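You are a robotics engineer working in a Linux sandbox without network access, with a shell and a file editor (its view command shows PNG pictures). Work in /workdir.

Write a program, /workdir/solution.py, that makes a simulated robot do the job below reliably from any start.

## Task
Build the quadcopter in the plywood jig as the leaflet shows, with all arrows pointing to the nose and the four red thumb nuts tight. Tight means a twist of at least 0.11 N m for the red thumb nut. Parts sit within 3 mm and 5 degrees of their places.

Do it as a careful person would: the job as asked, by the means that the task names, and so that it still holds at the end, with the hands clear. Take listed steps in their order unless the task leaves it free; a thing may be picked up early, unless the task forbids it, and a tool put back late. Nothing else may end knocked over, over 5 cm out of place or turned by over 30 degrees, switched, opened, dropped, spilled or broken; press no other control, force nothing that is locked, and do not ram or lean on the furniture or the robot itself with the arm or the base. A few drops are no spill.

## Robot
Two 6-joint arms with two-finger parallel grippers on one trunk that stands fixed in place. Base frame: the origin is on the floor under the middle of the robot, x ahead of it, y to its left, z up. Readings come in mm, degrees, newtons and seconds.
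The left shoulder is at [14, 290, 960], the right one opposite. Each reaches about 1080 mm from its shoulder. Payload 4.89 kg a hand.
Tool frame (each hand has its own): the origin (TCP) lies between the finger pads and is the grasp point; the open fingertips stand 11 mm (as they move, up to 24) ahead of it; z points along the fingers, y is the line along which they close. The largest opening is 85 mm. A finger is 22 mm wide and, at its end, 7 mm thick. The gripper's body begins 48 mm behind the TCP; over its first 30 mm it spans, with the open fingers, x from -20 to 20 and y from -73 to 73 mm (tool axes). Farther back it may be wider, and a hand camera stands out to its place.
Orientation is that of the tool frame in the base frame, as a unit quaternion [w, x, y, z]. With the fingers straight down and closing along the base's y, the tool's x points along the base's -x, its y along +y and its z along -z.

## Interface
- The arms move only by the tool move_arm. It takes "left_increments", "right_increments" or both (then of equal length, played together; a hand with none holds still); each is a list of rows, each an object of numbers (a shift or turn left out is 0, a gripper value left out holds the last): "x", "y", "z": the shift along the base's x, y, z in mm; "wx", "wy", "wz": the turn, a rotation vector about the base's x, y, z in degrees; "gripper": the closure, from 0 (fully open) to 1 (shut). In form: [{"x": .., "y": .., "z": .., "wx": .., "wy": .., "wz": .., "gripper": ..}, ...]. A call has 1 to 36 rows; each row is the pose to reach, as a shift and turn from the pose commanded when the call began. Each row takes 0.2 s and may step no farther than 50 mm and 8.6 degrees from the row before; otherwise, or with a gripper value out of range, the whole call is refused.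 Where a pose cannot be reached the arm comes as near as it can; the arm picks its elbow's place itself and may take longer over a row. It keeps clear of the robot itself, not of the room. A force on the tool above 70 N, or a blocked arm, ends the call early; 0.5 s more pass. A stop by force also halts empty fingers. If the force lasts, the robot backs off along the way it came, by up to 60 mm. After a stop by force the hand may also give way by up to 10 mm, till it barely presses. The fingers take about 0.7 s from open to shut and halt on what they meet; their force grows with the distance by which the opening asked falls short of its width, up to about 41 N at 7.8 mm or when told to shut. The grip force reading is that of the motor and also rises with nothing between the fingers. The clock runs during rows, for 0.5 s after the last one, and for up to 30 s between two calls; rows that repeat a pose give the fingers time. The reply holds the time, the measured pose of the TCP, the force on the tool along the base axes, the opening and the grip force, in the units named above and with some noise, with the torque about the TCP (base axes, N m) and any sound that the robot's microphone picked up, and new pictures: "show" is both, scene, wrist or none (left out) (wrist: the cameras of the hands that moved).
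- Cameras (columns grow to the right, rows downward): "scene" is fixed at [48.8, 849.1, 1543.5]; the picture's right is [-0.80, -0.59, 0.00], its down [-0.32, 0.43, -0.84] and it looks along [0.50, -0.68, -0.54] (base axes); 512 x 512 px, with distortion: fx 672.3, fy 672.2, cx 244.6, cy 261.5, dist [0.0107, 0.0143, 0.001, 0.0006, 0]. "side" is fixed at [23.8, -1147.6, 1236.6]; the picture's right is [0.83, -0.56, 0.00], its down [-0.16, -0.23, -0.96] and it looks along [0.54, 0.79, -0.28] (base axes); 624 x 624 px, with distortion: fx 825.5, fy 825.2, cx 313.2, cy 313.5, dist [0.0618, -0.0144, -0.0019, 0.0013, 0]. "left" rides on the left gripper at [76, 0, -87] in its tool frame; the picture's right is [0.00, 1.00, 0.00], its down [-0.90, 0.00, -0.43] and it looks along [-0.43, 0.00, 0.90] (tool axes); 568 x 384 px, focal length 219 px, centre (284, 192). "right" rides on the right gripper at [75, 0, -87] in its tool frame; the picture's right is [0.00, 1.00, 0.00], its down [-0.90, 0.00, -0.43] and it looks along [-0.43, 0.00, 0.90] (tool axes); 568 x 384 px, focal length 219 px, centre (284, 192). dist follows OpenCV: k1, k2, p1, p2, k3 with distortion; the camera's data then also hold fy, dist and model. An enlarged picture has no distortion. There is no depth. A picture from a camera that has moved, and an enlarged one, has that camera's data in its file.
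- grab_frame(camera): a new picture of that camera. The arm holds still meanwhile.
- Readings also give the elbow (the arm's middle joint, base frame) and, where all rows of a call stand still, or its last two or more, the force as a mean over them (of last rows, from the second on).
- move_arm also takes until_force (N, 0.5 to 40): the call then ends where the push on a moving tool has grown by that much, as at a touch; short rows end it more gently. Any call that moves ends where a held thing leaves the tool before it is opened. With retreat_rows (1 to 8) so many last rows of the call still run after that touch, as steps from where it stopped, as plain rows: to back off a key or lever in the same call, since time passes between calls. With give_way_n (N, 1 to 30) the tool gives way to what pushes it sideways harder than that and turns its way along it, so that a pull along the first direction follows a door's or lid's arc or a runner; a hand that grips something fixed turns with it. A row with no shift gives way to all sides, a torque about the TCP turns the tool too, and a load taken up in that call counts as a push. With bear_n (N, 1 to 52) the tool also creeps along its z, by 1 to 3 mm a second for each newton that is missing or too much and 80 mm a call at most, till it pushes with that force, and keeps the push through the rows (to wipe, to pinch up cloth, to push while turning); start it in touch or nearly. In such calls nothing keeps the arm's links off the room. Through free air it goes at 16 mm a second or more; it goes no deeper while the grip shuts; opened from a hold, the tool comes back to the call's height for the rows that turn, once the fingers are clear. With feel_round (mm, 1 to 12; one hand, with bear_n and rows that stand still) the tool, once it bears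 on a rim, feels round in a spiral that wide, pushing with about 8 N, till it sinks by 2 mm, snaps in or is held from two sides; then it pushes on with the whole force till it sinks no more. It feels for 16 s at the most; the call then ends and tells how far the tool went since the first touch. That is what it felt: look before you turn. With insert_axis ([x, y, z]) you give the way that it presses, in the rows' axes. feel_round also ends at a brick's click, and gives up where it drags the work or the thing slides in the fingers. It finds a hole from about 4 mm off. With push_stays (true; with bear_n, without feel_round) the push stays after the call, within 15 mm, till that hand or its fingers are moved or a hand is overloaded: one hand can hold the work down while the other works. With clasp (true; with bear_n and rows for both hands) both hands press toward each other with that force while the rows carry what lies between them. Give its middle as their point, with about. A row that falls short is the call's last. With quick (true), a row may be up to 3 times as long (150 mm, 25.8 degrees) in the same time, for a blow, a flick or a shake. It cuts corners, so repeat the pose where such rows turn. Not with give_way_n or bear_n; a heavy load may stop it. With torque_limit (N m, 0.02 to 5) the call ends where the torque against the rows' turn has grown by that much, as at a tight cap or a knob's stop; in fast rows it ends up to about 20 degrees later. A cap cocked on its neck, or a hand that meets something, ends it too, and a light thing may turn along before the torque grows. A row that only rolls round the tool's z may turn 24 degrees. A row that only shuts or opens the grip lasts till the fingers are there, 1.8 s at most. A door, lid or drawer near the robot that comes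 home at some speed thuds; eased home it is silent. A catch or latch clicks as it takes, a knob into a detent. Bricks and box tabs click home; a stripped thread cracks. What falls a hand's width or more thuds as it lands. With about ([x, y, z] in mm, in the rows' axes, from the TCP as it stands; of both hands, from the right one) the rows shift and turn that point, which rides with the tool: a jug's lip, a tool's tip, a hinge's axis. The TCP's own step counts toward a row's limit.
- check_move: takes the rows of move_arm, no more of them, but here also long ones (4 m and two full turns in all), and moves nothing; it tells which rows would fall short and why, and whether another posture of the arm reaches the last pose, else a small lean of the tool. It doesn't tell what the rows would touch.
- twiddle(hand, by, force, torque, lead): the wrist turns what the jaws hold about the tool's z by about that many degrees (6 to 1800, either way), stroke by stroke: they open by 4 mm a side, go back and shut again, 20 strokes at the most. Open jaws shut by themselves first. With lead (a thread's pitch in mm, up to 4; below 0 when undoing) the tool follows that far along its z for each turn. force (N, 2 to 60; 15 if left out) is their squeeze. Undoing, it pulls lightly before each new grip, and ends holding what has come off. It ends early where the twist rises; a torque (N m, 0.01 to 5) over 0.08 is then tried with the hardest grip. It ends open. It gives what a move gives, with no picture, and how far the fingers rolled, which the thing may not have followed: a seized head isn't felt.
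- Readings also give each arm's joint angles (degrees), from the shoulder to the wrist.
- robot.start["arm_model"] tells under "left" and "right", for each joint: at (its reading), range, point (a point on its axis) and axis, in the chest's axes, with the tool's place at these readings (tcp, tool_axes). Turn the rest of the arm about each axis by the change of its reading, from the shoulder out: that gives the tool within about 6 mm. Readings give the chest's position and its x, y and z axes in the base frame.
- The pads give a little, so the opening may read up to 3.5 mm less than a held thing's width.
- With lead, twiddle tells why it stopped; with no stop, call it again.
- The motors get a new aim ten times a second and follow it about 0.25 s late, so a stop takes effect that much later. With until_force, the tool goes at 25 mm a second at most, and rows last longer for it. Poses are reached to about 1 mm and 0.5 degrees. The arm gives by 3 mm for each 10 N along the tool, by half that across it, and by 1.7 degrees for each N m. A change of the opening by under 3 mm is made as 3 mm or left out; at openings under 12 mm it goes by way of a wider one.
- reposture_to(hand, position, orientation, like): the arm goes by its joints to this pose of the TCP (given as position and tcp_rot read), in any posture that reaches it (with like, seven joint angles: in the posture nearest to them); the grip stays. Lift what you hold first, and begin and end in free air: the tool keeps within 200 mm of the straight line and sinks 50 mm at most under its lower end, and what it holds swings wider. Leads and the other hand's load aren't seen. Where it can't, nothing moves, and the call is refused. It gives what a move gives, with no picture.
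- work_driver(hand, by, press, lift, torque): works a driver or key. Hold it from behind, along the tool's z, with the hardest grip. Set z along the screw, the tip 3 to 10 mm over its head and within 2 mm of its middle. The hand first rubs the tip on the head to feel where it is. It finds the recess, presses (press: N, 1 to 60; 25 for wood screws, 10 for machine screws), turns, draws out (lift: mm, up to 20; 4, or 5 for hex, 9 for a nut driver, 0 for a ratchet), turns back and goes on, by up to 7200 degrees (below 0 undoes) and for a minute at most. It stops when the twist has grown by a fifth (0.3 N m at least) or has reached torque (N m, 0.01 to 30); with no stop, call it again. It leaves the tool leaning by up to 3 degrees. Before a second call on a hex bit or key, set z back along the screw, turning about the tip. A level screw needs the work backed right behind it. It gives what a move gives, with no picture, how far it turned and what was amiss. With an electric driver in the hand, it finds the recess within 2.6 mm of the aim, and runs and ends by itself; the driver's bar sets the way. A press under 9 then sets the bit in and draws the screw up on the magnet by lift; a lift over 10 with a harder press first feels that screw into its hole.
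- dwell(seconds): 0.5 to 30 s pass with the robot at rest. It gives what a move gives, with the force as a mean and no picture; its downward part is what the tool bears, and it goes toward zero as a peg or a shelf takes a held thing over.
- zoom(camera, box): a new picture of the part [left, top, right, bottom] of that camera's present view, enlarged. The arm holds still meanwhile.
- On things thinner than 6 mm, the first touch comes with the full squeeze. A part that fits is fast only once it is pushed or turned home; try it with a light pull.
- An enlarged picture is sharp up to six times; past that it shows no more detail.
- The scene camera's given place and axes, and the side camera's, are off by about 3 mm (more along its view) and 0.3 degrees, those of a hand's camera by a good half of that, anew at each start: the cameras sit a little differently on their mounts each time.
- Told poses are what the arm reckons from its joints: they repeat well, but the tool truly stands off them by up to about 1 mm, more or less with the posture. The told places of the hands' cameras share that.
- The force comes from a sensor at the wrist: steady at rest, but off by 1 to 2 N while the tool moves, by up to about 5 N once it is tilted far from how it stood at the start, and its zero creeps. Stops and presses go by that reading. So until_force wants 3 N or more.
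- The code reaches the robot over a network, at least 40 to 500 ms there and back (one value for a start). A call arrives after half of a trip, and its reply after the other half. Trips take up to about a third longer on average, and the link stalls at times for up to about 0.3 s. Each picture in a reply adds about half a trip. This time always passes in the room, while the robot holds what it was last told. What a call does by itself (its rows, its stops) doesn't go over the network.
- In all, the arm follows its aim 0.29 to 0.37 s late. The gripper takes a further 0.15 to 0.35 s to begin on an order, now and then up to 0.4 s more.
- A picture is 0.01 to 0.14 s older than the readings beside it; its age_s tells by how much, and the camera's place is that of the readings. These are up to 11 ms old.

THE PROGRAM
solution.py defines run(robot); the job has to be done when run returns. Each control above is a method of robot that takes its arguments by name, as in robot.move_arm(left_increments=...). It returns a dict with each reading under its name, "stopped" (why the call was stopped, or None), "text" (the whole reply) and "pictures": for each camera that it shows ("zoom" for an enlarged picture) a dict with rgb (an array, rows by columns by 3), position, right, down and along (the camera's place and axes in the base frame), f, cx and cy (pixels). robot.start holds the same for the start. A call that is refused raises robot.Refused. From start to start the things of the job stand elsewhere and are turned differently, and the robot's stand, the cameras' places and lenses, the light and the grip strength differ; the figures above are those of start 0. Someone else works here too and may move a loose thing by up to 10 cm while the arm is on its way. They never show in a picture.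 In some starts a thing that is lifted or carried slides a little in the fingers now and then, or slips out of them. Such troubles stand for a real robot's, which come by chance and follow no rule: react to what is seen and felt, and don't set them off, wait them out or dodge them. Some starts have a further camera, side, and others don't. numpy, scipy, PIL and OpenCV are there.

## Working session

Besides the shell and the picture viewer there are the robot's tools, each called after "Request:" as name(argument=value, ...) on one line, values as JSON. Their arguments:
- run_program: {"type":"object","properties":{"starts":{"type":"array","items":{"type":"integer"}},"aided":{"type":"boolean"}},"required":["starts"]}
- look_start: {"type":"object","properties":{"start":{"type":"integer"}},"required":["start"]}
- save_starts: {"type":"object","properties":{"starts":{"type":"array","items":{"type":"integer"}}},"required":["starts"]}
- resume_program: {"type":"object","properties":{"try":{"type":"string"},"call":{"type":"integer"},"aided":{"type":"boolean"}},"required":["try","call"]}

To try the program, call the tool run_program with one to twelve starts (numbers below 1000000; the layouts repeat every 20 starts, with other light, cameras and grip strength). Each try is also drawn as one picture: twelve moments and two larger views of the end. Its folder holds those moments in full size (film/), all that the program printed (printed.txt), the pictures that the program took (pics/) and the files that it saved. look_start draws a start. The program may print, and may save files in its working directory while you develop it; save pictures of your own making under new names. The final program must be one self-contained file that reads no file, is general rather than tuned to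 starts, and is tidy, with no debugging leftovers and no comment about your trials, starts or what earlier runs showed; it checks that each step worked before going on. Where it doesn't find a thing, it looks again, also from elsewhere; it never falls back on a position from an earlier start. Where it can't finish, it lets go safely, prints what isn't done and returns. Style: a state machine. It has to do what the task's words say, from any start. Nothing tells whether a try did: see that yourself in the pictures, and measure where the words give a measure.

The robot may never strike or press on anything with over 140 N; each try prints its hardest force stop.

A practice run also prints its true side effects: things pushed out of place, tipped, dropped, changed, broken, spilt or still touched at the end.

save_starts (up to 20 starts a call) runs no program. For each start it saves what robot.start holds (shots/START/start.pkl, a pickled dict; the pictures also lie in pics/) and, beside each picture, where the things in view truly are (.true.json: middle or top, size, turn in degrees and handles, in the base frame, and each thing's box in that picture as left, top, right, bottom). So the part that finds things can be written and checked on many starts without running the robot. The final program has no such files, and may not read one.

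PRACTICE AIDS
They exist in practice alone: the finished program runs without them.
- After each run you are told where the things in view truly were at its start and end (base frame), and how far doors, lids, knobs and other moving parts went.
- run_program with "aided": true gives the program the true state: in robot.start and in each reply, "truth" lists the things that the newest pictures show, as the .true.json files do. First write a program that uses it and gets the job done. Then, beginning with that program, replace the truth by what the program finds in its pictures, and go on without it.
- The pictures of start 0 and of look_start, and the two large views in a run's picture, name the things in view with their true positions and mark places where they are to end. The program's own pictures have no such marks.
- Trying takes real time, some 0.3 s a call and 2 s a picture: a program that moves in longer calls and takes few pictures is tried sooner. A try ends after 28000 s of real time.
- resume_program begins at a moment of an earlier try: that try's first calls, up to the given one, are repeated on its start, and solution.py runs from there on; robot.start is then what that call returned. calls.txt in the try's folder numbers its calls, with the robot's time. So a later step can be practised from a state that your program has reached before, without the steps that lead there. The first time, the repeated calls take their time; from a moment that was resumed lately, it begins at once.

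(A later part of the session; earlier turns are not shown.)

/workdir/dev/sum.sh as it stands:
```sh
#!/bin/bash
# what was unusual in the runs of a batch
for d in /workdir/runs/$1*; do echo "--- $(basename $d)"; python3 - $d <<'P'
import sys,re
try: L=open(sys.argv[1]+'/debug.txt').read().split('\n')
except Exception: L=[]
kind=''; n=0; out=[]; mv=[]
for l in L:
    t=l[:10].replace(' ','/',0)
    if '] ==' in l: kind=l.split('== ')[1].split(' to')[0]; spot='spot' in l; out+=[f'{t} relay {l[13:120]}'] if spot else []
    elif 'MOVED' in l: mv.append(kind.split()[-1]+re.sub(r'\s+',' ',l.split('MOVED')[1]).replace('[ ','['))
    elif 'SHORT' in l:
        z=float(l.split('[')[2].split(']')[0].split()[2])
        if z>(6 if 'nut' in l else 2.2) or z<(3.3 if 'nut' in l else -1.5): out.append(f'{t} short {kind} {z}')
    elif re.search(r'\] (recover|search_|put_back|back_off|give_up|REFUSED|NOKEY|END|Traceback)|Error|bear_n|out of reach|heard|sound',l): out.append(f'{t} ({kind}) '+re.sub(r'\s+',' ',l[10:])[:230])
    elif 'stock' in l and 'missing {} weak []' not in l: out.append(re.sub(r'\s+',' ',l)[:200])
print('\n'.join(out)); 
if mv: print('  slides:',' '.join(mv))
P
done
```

```bash
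cd /workdir; ls; ls src dev | head -150; wc -l src/*.py; cd dev; ./sum.sh 020
```

```text
dev
pics
runs
shots
solution.py
src
start0
truth_list.py
v
dev:
b
cal1.npy
cal2.pkl
cal8.pkl
colours.pkl
core.py
dbg.sh
det.pkl
e1.py
e2.py
e3.py
e4.py
ed.py
exp_collect.py
exp_drop.py
exp_torque.py
footer.py
geo.py
gripX.pkl
jigs.pkl
lg.py
mk.sh
mont.py
mounts.pkl
mv.py
pieces.py
plan.py
poses.pkl
reg.py
src_019
sum.sh
t1.py
t10.py
t11.py
t12.py
t13.py
t14.py
t15.py
t16.py
t17.py
t18.py
t19.py
t2.py
t20.py
t21.py
t22.py
t23.py
t24.py
t25.py
t26.py
t27.py
t28.py
t29.py
t3.py
t30.py
t31.py
t32.py
t33.py
t34.py
t35.py
t36.py
t37.py
t38.py
t39.py
t4.py
t40.py
t41.py
t42.py
t43.py
t44.py
t45.py
t46.py
t47.py
t48.py
t49.py
t5.py
t50.py
t51.py
t52.py
t53.py
t54.py
t55.py
t56.py
t6.py
t7.py
t8.py
t9.py
tune.py
xlib.py

src:
10_geometry.py
20_shapes.py
30_models.py
40_vision.py
45_finding.py
50_room.py
55_planning.py
60_bench.py
70_hand.py
80_builder.py
   84 src/10_geometry.py
  117 src/20_shapes.py
  207 src/30_models.py
  138 src/40_vision.py
  185 src/45_finding.py
  134 src/50_room.py
   96 src/55_planning.py
  214 src/60_bench.py
  136 src/70_hand.py
  396 src/80_builder.py
 1707 total
--- 020_start21
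[ 38   67] (stud plate)  recover
[ 38   67] (stud plate)  search_nearby
[111  223] (blue arm)  recover
[111  223] (blue arm)  search_nearby
[141  280] (blue arm)  recover
[141  280] (blue arm)  search_nearby
[144 284] stock: missing {} weak [('blue arm', 0.38, [82.0, -210.0, 17.0])] v [60, 61]
[146  291] (blue arm)  search_nearby
[149 295] stock: missing {'blue arm': 1} weak [] v [63, 64]
[149  295] (blue arm)  search_again
[152 298] stock: missing {} weak [('blue arm', 0.44, [83.0, -209.0, 16.0])] v [65, 66]
[155 302] stock: missing {} weak [('blue arm', 0.44, [83.0, -209.0, 16.0])] v [67, 68]
[158 307] stock: missing {} weak [('blue arm', 0.44, [83.0, -209.0, 16.0])] v [69, 70]
[161 312] stock: missing {} weak [('blue arm', 0.4, [83.0, -209.0, 16.0])] v [71, 72]
[165 322] stock: missing {} weak [('speed controller', 0.4, [95.0, 184.0, -7.0]), ('blue arm', 0.4, [83.0, -209.0, 16.0])] v [73, 74]
[168 326] stock: missing {} weak [('speed controller', 0.4, [95.0, 184.0, -7.0]), ('blue arm', 0.4, [83.0, -209.0, 16.0])] v [75, 76]
[171 331] stock: missing {} weak [('speed controller', 0.4, [95.0, 184.0, -7.0]), ('blue arm', 0.4, [83.0, -209.0, 16.0])] v [77, 78]
[174  344] (blue arm)  search_nearby
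[177 348] stock: missing {} weak [('blue arm', 0.41, [83.0, -209.0, 16.0]), ('speed controller', 0.4, [95.0, 184.0, -7.0])] v [80, 81]
[179  354] (blue arm)  search_nearby
[182 359] stock: missing {} weak [('speed controller', 0.4, [95.0, 184.0, -7.0]), ('blue arm', 0.37, [83.0, -209.0, 17.0])] v [83, 84]
[184  365] (blue arm)  search_nearby
[187 369] stock: missing {} weak [('speed controller', 0.4, [95.0, 184.0, -7.0]), ('blue arm', 0.39, [83.0, -209.0, 13.0])] v [86, 87]
[189  376] (blue arm)  search_nearby
[192 382] stock: missing {} weak [('speed controller', 0.4, [95.0, 184.0, -7.0]), ('blue arm', 0.36, [83.0, -210.0, 17.0])] v [89, 90]
[194  388] (blue arm)  search_nearby
[197 392] stock: missing {} weak [('blue arm', 0.41, [83.0, -210.0, 16.0]), ('speed controller', 0.4, [95.0, 184.0, -7.0])] v [92, 93]
[199  398] (blue arm)  search_nearby
[202 404] stock: missing {} weak [('blue arm', 0.41, [83.0, -210.0, 13.0]), ('speed controller', 0.4, [95.0, 184.0, -7.0])] v [95, 96]
[204  410] (blue arm)  search_nearby
[207 415] stock: missing {} weak [('speed controller', 0.4, [95.0, 184.0, -7.0]), ('blue arm', 0.37, [82.0, -209.0, 11.0])] v [98, 99]
[209  421] (blue arm)  search_nearby
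[212 426] stock: missing {} weak [('speed controller', 0.4, [95.0, 184.0, -7.0]), ('blue arm', 0.39, [82.0, -210.0, 18.0])] v [101, 102]
[214  432] (blue arm)  search_nearby
[217 437] stock: missing {} weak [('blue arm', 0.42, [84.0, -210.0, 16.0]), ('speed controller', 0.4, [95.0, 184.0, -7.0])] v [104, 105]
[219  443] (blue arm)  search_nearby
[222 447] stock: missing {} weak [('speed controller', 0.4, [95.0, 184.0, -7.0]), ('blue arm', 0.36, [82.0, -209.0, 15.0])] v [107, 108]
[224  453] (blue arm)  search_nearby
[227 457] stock: missing {} weak [('speed controller', 0.4, [95.0, 184.0, -7.0]), ('blue arm', 0.38, [83.0, -210.0, 17.0])] v [110, 111]
[229  463] (blue arm)  search_nearby
[232 467] stock: missing {} weak [('blue arm', 0.41, [83.0, -210.0, 17.0]), ('speed controller', 0.4, [95.0, 184.0, -7.0])] v [113, 114]
[234  473] (blue arm)  search_nearby
[237 477] stock: missing {} weak [('speed controller', 0.4, [95.0, 184.0, -7.0]), ('blue arm', 0.38, [82.0, -210.0, 16.0])] v [116, 117]
[237  477] (blue arm)  give_up the blue arm could not be fitted
[238  482] (blue arm)  END fitted 4 real 423 cpu 78 MB 200
  slides: arm [-0.78 0.3 -0.44]
--- 020_start22
[133  257] (speed controller)  recover
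[148  282] (flight controller)  recover
[161  307] (camera pod)  recover
[176  327] (video transmitter)  recover
[194  366] (spacer)  recover
[211  397] (spacer)  recover
[226  421] (spacer)  recover
[242  449] (spacer)  recover
[260  482] (battery deck)  recover
[273  506] (thumb nut)  recover
[288  535] (thumb nut)  recover
[303  556] (thumb nut)  recover
[316  577] (thumb nut)  recover
[325  590] (thumb nut)  END fitted 18 real 451 cpu 75 MB 200
  slides: arm [-0.1 0.23 2.81]
--- 020_start24
[ 39   65] (stud plate)  recover
[ 39   65] (stud plate)  search_nearby
[ 88  163] (orange arm)  text heard: thud
[ 88  163] (orange arm)  recover
[ 88  163] (orange arm)  search_nearby
[156  302] (speed controller)  recover
[169  321] (flight controller)  recover
[185  346] (camera pod)  recover
[196  361] (video transmitter)  search_nearby
[208  380] (video transmitter)  recover
[225  420] (spacer)  recover
[242  450] (spacer)  recover
[259  480] (spacer)  recover
[276  507] (spacer)  recover
[291  534] (battery deck)  recover
[309  570] (thumb nut)  recover
[326  602] (thumb nut)  recover
[339  625] (thumb nut)  recover
[354  647] (thumb nut)  recover
[359  656] (thumb nut)  END fitted 18 real 506 cpu 86 MB 197
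--- 020_start25
[ 39   65] (stud plate)  recover
[ 39   65] (stud plate)  search_nearby
[ 42 67] stock: missing {} weak [('camera pod', 0.57, [48.0, 300.0, 0.0])] v [19, 20]
[ 58  112] short stud plate -1.79
[109  220] (blue arm)  recover
[109  220] (blue arm)  search_nearby
[112 223] stock: missing {} weak [('camera pod', 0.57, [49.0, 300.0, -1.0]), ('blue arm', 0.38, [112.0, -271.0, 28.0])] v [48, 49]
[114  228] (blue arm)  search_nearby
[117 232] stock: missing {} weak [('camera pod', 0.57, [49.0, 300.0, -1.0]), ('blue arm', 0.43, [115.0, -271.0, 23.0])] v [51, 52]
[119  237] (blue arm)  search_nearby
[122 241] stock: missing {} weak [('camera pod', 0.57, [49.0, 300.0, -1.0]), ('blue arm', 0.45, [115.0, -271.0, 21.0])] v [54, 55]
[142  287] (blue arm)  search_nearby
[145 290] stock: missing {} weak [('camera pod', 0.57, [47.0, 301.0, 0.0]), ('blue arm', 0.44, [116.0, -270.0, 24.0])] v [65, 66]
[147  296] (blue arm)  search_nearby
[150 300] stock: missing {} weak [('camera pod', 0.57, [47.0, 301.0, 0.0]), ('blue arm', 0.45, [116.0, -270.0, 23.0])] v [68, 69]
[152  305] (blue arm)  search_nearby
[155 310] stock: missing {} weak [('camera pod', 0.57, [47.0, 301.0, 0.0]), ('blue arm', 0.43, [117.0, -270.0, 23.0])] v [71, 72]
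[157  316] (blue arm)  search_nearby
[160 321] stock: missing {} weak [('camera pod', 0.57, [47.0, 301.0, 0.0]), ('blue arm', 0.45, [116.0, -270.0, 22.0])] v [74, 75]
[162  326] (blue arm)  search_nearby
[165 330] stock: missing {} weak [('camera pod', 0.57, [47.0, 301.0, 0.0]), ('blue arm', 0.44, [116.0, -270.0, 23.0])] v [77, 78]
[167  336] (blue arm)  search_nearby
[170 340] stock: missing {} weak [('camera pod', 0.57, [47.0, 301.0, 0.0]), ('blue arm', 0.42, [116.0, -270.0, 24.0])] v [80, 81]
[172  346] (blue arm)  search_nearby
[175 351] stock: missing {} weak [('camera pod', 0.57, [47.0, 301.0, 0.0]), ('blue arm', 0.44, [116.0, -270.0, 22.0])] v [83, 84]
[177  356] (blue arm)  search_nearby
[180 360] stock: missing {} weak [('camera pod', 0.57, [47.0, 301.0, 0.0]), ('blue arm', 0.45, [117.0, -270.0, 23.0])] v [86, 87]
[182  365] (blue arm)  search_nearby
[185 370] stock: missing {} weak [('camera pod', 0.57, [47.0, 301.0, 0.0]), ('blue arm', 0.45, [117.0, -270.0, 23.0])] v [89, 90]
[187  376] (blue arm)  search_nearby
[190 379] stock: missing {} weak [('camera pod', 0.57, [47.0, 301.0, 0.0]), ('blue arm', 0.45, [116.0, -270.0, 23.0])] v [92, 93]
[192  385] (blue arm)  search_nearby
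[195 389] stock: missing {} weak [('camera pod', 0.57, [47.0, 301.0, 0.0]), ('blue arm', 0.44, [116.0, -270.0, 23.0])] v [95, 96]
[197  395] (blue arm)  search_nearby
[200 399] stock: missing {} weak [('camera pod', 0.57, [47.0, 301.0, 0.0]), ('blue arm', 0.43, [116.0, -270.0, 24.0])] v [98, 99]
[202  404] (blue arm)  search_nearby
[205 408] stock: missing {} weak [('camera pod', 0.57, [47.0, 301.0, 0.0]), ('blue arm', 0.44, [116.0, -270.0, 23.0])] v [101, 102]
[207  414] (blue arm)  search_nearby
[210 418] stock: missing {} weak [('camera pod', 0.57, [47.0, 301.0, 0.0]), ('blue arm', 0.44, [116.0, -270.0, 23.0])] v [104, 105]
[212  423] (blue arm)  search_nearby
[215 428] stock: missing {} weak [('camera pod', 0.57, [47.0, 301.0, 0.0]), ('blue arm', 0.46, [116.0, -270.0, 22.0])] v [107, 108]
[217  434] (blue arm)  search_nearby
[220 437] stock: missing {} weak [('camera pod', 0.57, [47.0, 301.0, 0.0]), ('blue arm', 0.44, [116.0, -270.0, 19.0])] v [110, 111]
[220  437] (blue arm)  give_up the blue arm could not be fitted
[221  443] (blue arm)  END fitted 4 real 396 cpu 72 MB 198
  slides: plate [-0.58 1.13 1.54] arm [0.19 -0.16 4.14]
--- 020_start28
[ 30 28] stock: missing {'speed controller': 1} weak [] v []
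[ 56   98] (orange arm)  recover
[ 56   98] (orange arm)  search_nearby
[ 60 105] stock: missing {'speed controller': 1} weak [] v [26, 27]
[ 67  121] (orange arm)  recover
[ 67  121] (orange arm)  search_nearby
[ 71 127] stock: missing {'speed controller': 1} weak [] v [30, 31]
[136  264] (blue arm)  recover
[136  264] (blue arm)  search_nearby
[139 267] stock: missing {'blue arm': 1} weak [] v [59, 60]
[139  267] (blue arm)  search_again
[142 271] stock: missing {'blue arm': 1} weak [] v [61, 62]
[145 274] stock: missing {} weak [('blue arm', 0.37, [6.0, -173.0, 20.0])] v [63, 64]
[148 280] stock: missing {} weak [('blue arm', 0.37, [6.0, -173.0, 20.0])] v [65, 66]
[151 283] stock: missing {} weak [('blue arm', 0.37, [6.0, -173.0, 20.0])] v [67, 68]
[155 293] stock: missing {} weak [('blue arm', 0.37, [6.0, -173.0, 20.0])] v [69, 70]
[158 298] stock: missing {} weak [('blue arm', 0.37, [6.0, -173.0, 20.0])] v [71, 72]
[161 302] stock: missing {} weak [('blue arm', 0.37, [6.0, -173.0, 20.0])] v [73, 74]
[164  314] (blue arm)  search_nearby
[167 317] stock: missing {} weak [('blue arm', 0.4, [6.0, -173.0, 23.0])] v [76, 77]
[169  322] (blue arm)  search_nearby
[172 327] stock: missing {} weak [('blue arm', 0.4, [6.0, -173.0, 21.0])] v [79, 80]
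[174  332] (blue arm)  search_nearby
[177 335] stock: missing {} weak [('blue arm', 0.38, [6.0, -173.0, 20.0])] v [82, 83]
[179  341] (blue arm)  search_nearby
[182 344] stock: missing {} weak [('blue arm', 0.38, [6.0, -174.0, 19.0])] v [85, 86]
[184  350] (blue arm)  search_nearby
[187 353] stock: missing {'blue arm': 1} weak [] v [88, 89]
[187  353] (blue arm)  search_again
[190 357] stock: missing {'blue arm': 1} weak [] v [90, 91]
[193 361] stock: missing {} weak [('blue arm', 0.35, [9.0, -173.0, 25.0])] v [92, 93]
[196 365] stock: missing {} weak [('blue arm', 0.35, [9.0, -173.0, 25.0])] v [94, 95]
[199 371] stock: missing {} weak [('blue arm', 0.35, [9.0, -173.0, 25.0])] v [96, 97]
[202 375] stock: missing {} weak [('blue arm', 0.35, [9.0, -173.0, 25.0])] v [98, 99]
[205 378] stock: missing {} weak [('blue arm', 0.35, [9.0, -173.0, 25.0])] v [100, 101]
[209 388] stock: missing {} weak [('speed controller', 0.45, [29.0, 193.0, -7.0]), ('blue arm', 0.35, [9.0, -173.0, 25.0])] v [102, 103]
[212 392] stock: missing {} weak [('camera pod', 0.54, [105.0, 401.0, 0.0]), ('speed controller', 0.45, [29.0, 193.0, -7.0]), ('blue arm', 0.35, [9.0, -173.0, 25.0])] v [104, 105]
[215 397] stock: missing {} weak [('camera pod', 0.54, [105.0, 401.0, 0.0]), ('speed controller', 0.45, [29.0, 193.0, -7.0]), ('blue arm', 0.35, [9.0, -173.0, 25.0])] v [106, 107]
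[218 403] stock: missing {} weak [('camera pod', 0.54, [105.0, 401.0, 0.0]), ('speed controller', 0.45, [29.0, 193.0, -7.0]), ('blue arm', 0.35, [9.0, -173.0, 25.0])] v [108, 109]
[221 407] stock: missing {} weak [('camera pod', 0.54, [105.0, 401.0, 0.0]), ('blue arm', 0.35, [9.0, -173.0, 25.0])] v [110, 111]
[224 411] stock: missing {} weak [('camera pod', 0.54, [105.0, 401.0, 0.0]), ('blue arm', 0.35, [9.0, -173.0, 25.0])] v [112, 113]
[227  421] (blue arm)  search_nearby
[230 426] stock: missing {} weak [('camera pod', 0.54, [105.0, 401.0, 0.0]), ('blue arm', 0.37, [6.0, -173.0, 18.0])] v [115, 116]
[232  431] (blue arm)  search_nearby
[235 434] stock: missing {'blue arm': 1} weak [('camera pod', 0.54, [105.0, 401.0, 0.0])] v [118, 119]
[235  434] (blue arm)  search_again
[238 438] stock: missing {'blue arm': 1} weak [('camera pod', 0.54, [105.0, 401.0, 0.0])] v [120, 121]
[241 441] stock: missing {} weak [('camera pod', 0.54, [105.0, 401.0, 0.0]), ('blue arm', 0.35, [5.0, -173.0, 21.0])] v [122, 123]
[244 446] stock: missing {} weak [('camera pod', 0.54, [105.0, 401.0, 0.0]), ('blue arm', 0.35, [5.0, -173.0, 21.0])] v [124, 125]
[247 450] stock: missing {} weak [('camera pod', 0.54, [105.0, 401.0, 0.0]), ('blue arm', 0.35, [5.0, -173.0, 21.0])] v [126, 127]
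[251 460] stock: missing {} weak [('blue arm', 0.35, [5.0, -173.0, 21.0])] v [128, 129]
[254 464] stock: missing {} weak [('blue arm', 0.35, [5.0, -173.0, 21.0])] v [130, 131]
[257 468] stock: missing {} weak [('blue arm', 0.35, [5.0, -173.0, 21.0])] v [132, 133]
[260  479] (blue arm)  search_nearby
[263 483] stock: missing {} weak [('blue arm', 0.37, [6.0, -173.0, 20.0])] v [135, 136]
[265  488] (blue arm)  search_nearby
[268 493] stock: missing {} weak [('blue arm', 0.36, [5.0, -173.0, 17.0])] v [138, 139]
[270  498] (blue arm)  search_nearby
[273 502] stock: missing {} weak [('blue arm', 0.37, [6.0, -173.0, 22.0])] v [141, 142]
[275  507] (blue arm)  search_nearby
[278 511] stock: missing {} weak [('blue arm', 0.42, [6.0, -173.0, 20.0])] v [144, 145]
[280  516] (blue arm)  search_nearby
[283 520] stock: missing {} weak [('blue arm', 0.41, [6.0, -174.0, 23.0])] v [147, 148]
[283  520] (blue arm)  give_up the blue arm could not be fitted
[284  526] (blue arm)  END fitted 4 real 490 cpu 108 MB 198
--- 020_start30
[ 77  157] (orange arm)  recover
[ 82  162] (orange arm)  search_nearby
[ 87  175] (orange arm)  search_nearby
[ 90 181] stock: missing {} weak [('orange arm', 0.6, [59.0, -63.0, 46.0])] v [40, 41]
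[ 92  189] (orange arm)  search_nearby
[ 95 194] stock: missing {} weak [('orange arm', 0.62, [60.0, -63.0, 47.0])] v [43, 44]
[ 97  202] (orange arm)  search_nearby
[100 207] stock: missing {} weak [('orange arm', 0.6, [59.0, -63.0, 40.0])] v [46, 47]
[102  215] (orange arm)  search_nearby
[105 222] stock: missing {} weak [('orange arm', 0.62, [60.0, -63.0, 48.0])] v [49, 50]
[107  229] (orange arm)  search_nearby
[110 236] stock: missing {} weak [('orange arm', 0.6, [60.0, -63.0, 45.0])] v [52, 53]
[112  243] (orange arm)  search_nearby
[117  258] (orange arm)  search_nearby
[120 264] stock: missing {} weak [('orange arm', 0.57, [60.0, -63.0, 42.0])] v [58, 59]
[122  272] (orange arm)  search_nearby
[127  286] (orange arm)  search_nearby
[132  300] (orange arm)  search_nearby
[137  313] (orange arm)  search_nearby
[140 320] stock: missing {} weak [('orange arm', 0.62, [59.0, -63.0, 43.0])] v [70, 71]
[142  328] (orange arm)  search_nearby
[147  342] (orange arm)  search_nearby
[150 348] stock: missing {} weak [('orange arm', 0.6, [59.0, -63.0, 41.0])] v [76, 77]
[152  356] (orange arm)  search_nearby
[155 362] stock: missing {} weak [('orange arm', 0.62, [60.0, -63.0, 45.0])] v [79, 80]
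[155  362] (orange arm)  give_up the blue arm could not be fitted
[156  369] (orange arm)  END fitted 2 real 325 cpu 63 MB 200
--- 020_start33
[ 40   74] (stud plate)  recover
[ 40   74] (stud plate)  search_nearby
[ 76  143] (blue arm)  search_nearby
[ 81  153] (blue arm)  search_nearby
[ 86  163] (blue arm)  search_nearby
[ 91  172] (blue arm)  search_nearby
[ 96  182] (blue arm)  search_nearby
[101  191] (blue arm)  search_nearby
[106  200] (blue arm)  search_nearby
[111  208] (blue arm)  search_nearby
[116  217] (blue arm)  search_nearby
[121  226] (blue arm)  search_nearby
[126  234] (blue arm)  search_nearby
[131  243] (blue arm)  search_nearby
[136  253] (blue arm)  search_nearby
[141  261] (blue arm)  search_nearby
[144  265] (blue arm)  give_up the orange arm could not be fitted
[145  271] (blue arm)  END fitted 1 real 293 cpu 62 MB 200
--- 020_start34
[ 39   66] (stud plate)  recover
[ 39   66] (stud plate)  search_nearby
[144  276] (speed controller)  recover
[159  298] (flight controller)  recover
[175  326] (camera pod)  recover
[191  351] (video transmitter)  recover
[209  386] (spacer)  text heard: thud
[209  386] (spacer)  recover
[226  416] (spacer)  recover
[242  451] (spacer)  recover
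[260  485] (spacer)  recover
[275  514] (battery deck)  recover
[290  540] (thumb nut)  recover
[301  563] (thumb nut)  recover
[315  588] (thumb nut)  recover
[333  620] (thumb nut)  recover
[342  634] (thumb nut)  END fitted 18 real 476 cpu 76 MB 202
  slides: arm [-0.46 -0.02 3.57] arm [-0.56 0.76 3.89] arm [-0.64 0.9 -0.61] arm [-0.14 -0.28 3.18]
--- 020_start36
[ 61  121] (orange arm)  recover
[ 64  124] (orange arm)  search_nearby
[ 90  195] (orange arm)  search_nearby
[ 97  213] (orange arm)  search_nearby
[102  228] (orange arm)  search_nearby
[107  242] (orange arm)  search_nearby
[112  257] (orange arm)  search_nearby
[117  271] (orange arm)  search_nearby
[122  285] (orange arm)  search_nearby
[125 292] stock: missing {} weak [('orange arm', 0.62, [62.0, 60.0, 45.0])] v [60, 61]
[127  301] (orange arm)  search_nearby
[132  317] (orange arm)  search_nearby
[137  332] (orange arm)  search_nearby
[142  350] (orange arm)  search_nearby
[147  364] (orange arm)  search_nearby
[152  378] (orange arm)  search_nearby
[157  393] (orange arm)  search_nearby
[162  407] (orange arm)  search_nearby
[165  413] (orange arm)  give_up the orange arm could not be fitted
[166  422] (orange arm)  END fitted 2 real 365 cpu 69 MB 197
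  slides: plate [-0. 0.79 1.74]
--- 020_start38
[ 39   67] (stud plate)  recover
[ 39   67] (stud plate)  search_nearby
[109  213] (blue arm)  recover
[109  213] (blue arm)  search_nearby
[112 215] stock: missing {'blue arm': 1} weak [] v [48, 49]
[130  255] (blue arm)  search_again
[133 258] stock: missing {} weak [('blue arm', 0.38, [62.0, -192.0, 11.0])] v [58, 59]
[136 262] stock: missing {} weak [('blue arm', 0.38, [62.0, -192.0, 11.0])] v [60, 61]
[139 268] stock: missing {} weak [('blue arm', 0.38, [62.0, -192.0, 11.0])] v [62, 63]
[142 272] stock: missing {} weak [('camera pod', 0.48, [45.0, 298.0, 0.0]), ('blue arm', 0.46, [63.0, -189.0, 18.0])] v [64, 65]
[146 282] stock: missing {} weak [('speed controller', 0.56, [126.0, 228.0, -7.0]), ('blue arm', 0.46, [63.0, -189.0, 18.0])] v [66, 67]
[149 287] stock: missing {} weak [('speed controller', 0.56, [126.0, 228.0, -7.0]), ('blue arm', 0.46, [63.0, -189.0, 18.0])] v [68, 69]
[152 292] stock: missing {} weak [('speed controller', 0.56, [126.0, 228.0, -7.0]), ('blue arm', 0.46, [63.0, -189.0, 18.0])] v [70, 71]
[155  304] (blue arm)  search_nearby
[158 306] stock: missing {} weak [('speed controller', 0.56, [126.0, 228.0, -7.0]), ('blue arm', 0.41, [63.0, -191.0, 21.0])] v [73, 74]
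[160  310] (blue arm)  search_nearby
[163 312] stock: missing {} weak [('speed controller', 0.56, [126.0, 228.0, -7.0]), ('blue arm', 0.35, [63.0, -191.0, 22.0])] v [76, 77]
[165  316] (blue arm)  search_nearby
[168 319] stock: missing {} weak [('speed controller', 0.56, [126.0, 228.0, -7.0]), ('blue arm', 0.37, [63.0, -191.0, 21.0])] v [79, 80]
[170  323] (blue arm)  search_nearby
[173 326] stock: missing {} weak [('speed controller', 0.56, [126.0, 228.0, -7.0]), ('blue arm', 0.38, [63.0, -191.0, 20.0])] v [82, 83]
[175  331] (blue arm)  search_nearby
[178 333] stock: missing {} weak [('speed controller', 0.56, [126.0, 228.0, -7.0]), ('blue arm', 0.37, [63.0, -191.0, 21.0])] v [85, 86]
[180  337] (blue arm)  search_nearby
[183 339] stock: missing {} weak [('speed controller', 0.56, [126.0, 228.0, -7.0]), ('blue arm', 0.37, [63.0, -191.0, 21.0])] v [88, 89]
[185  343] (blue arm)  search_nearby
[188 345] stock: missing {} weak [('speed controller', 0.56, [126.0, 228.0, -7.0]), ('blue arm', 0.38, [63.0, -191.0, 20.0])] v [91, 92]
[190  349] (blue arm)  search_nearby
[193 351] stock: missing {} weak [('speed controller', 0.56, [126.0, 228.0, -7.0]), ('blue arm', 0.39, [63.0, -191.0, 21.0])] v [94, 95]
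[195  355] (blue arm)  search_nearby
[198 358] stock: missing {} weak [('speed controller', 0.56, [126.0, 228.0, -7.0]), ('blue arm', 0.41, [63.0, -192.0, 21.0])] v [97, 98]
[200  362] (blue arm)  search_nearby
[203 364] stock: missing {} weak [('speed controller', 0.56, [126.0, 228.0, -7.0]), ('blue arm', 0.38, [63.0, -192.0, 21.0])] v [100, 101]
[205  368] (blue arm)  search_nearby
[208 370] stock: missing {} weak [('speed controller', 0.56, [126.0, 228.0, -7.0]), ('blue arm', 0.37, [63.0, -191.0, 20.0])] v [103, 104]
[210  374] (blue arm)  search_nearby
[213 376] stock: missing {} weak [('speed controller', 0.56, [126.0, 228.0, -7.0]), ('blue arm', 0.39, [63.0, -191.0, 21.0])] v [106, 107]
[215  380] (blue arm)  search_nearby
[218 382] stock: missing {} weak [('speed controller', 0.56, [126.0, 228.0, -7.0]), ('blue arm', 0.41, [63.0, -192.0, 21.0])] v [109, 110]
[220  387] (blue arm)  search_nearby
[223 389] stock: missing {} weak [('speed controller', 0.56, [126.0, 228.0, -7.0]), ('blue arm', 0.37, [63.0, -191.0, 21.0])] v [112, 113]
[225  393] (blue arm)  search_nearby
[228 395] stock: missing {'blue arm': 1} weak [('speed controller', 0.56, [126.0, 228.0, -7.0])] v [115, 116]
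[228  395] (blue arm)  give_up the blue arm could not be fitted
[229  400] (blue arm)  END fitted 4 real 394 cpu 80 MB 200
```

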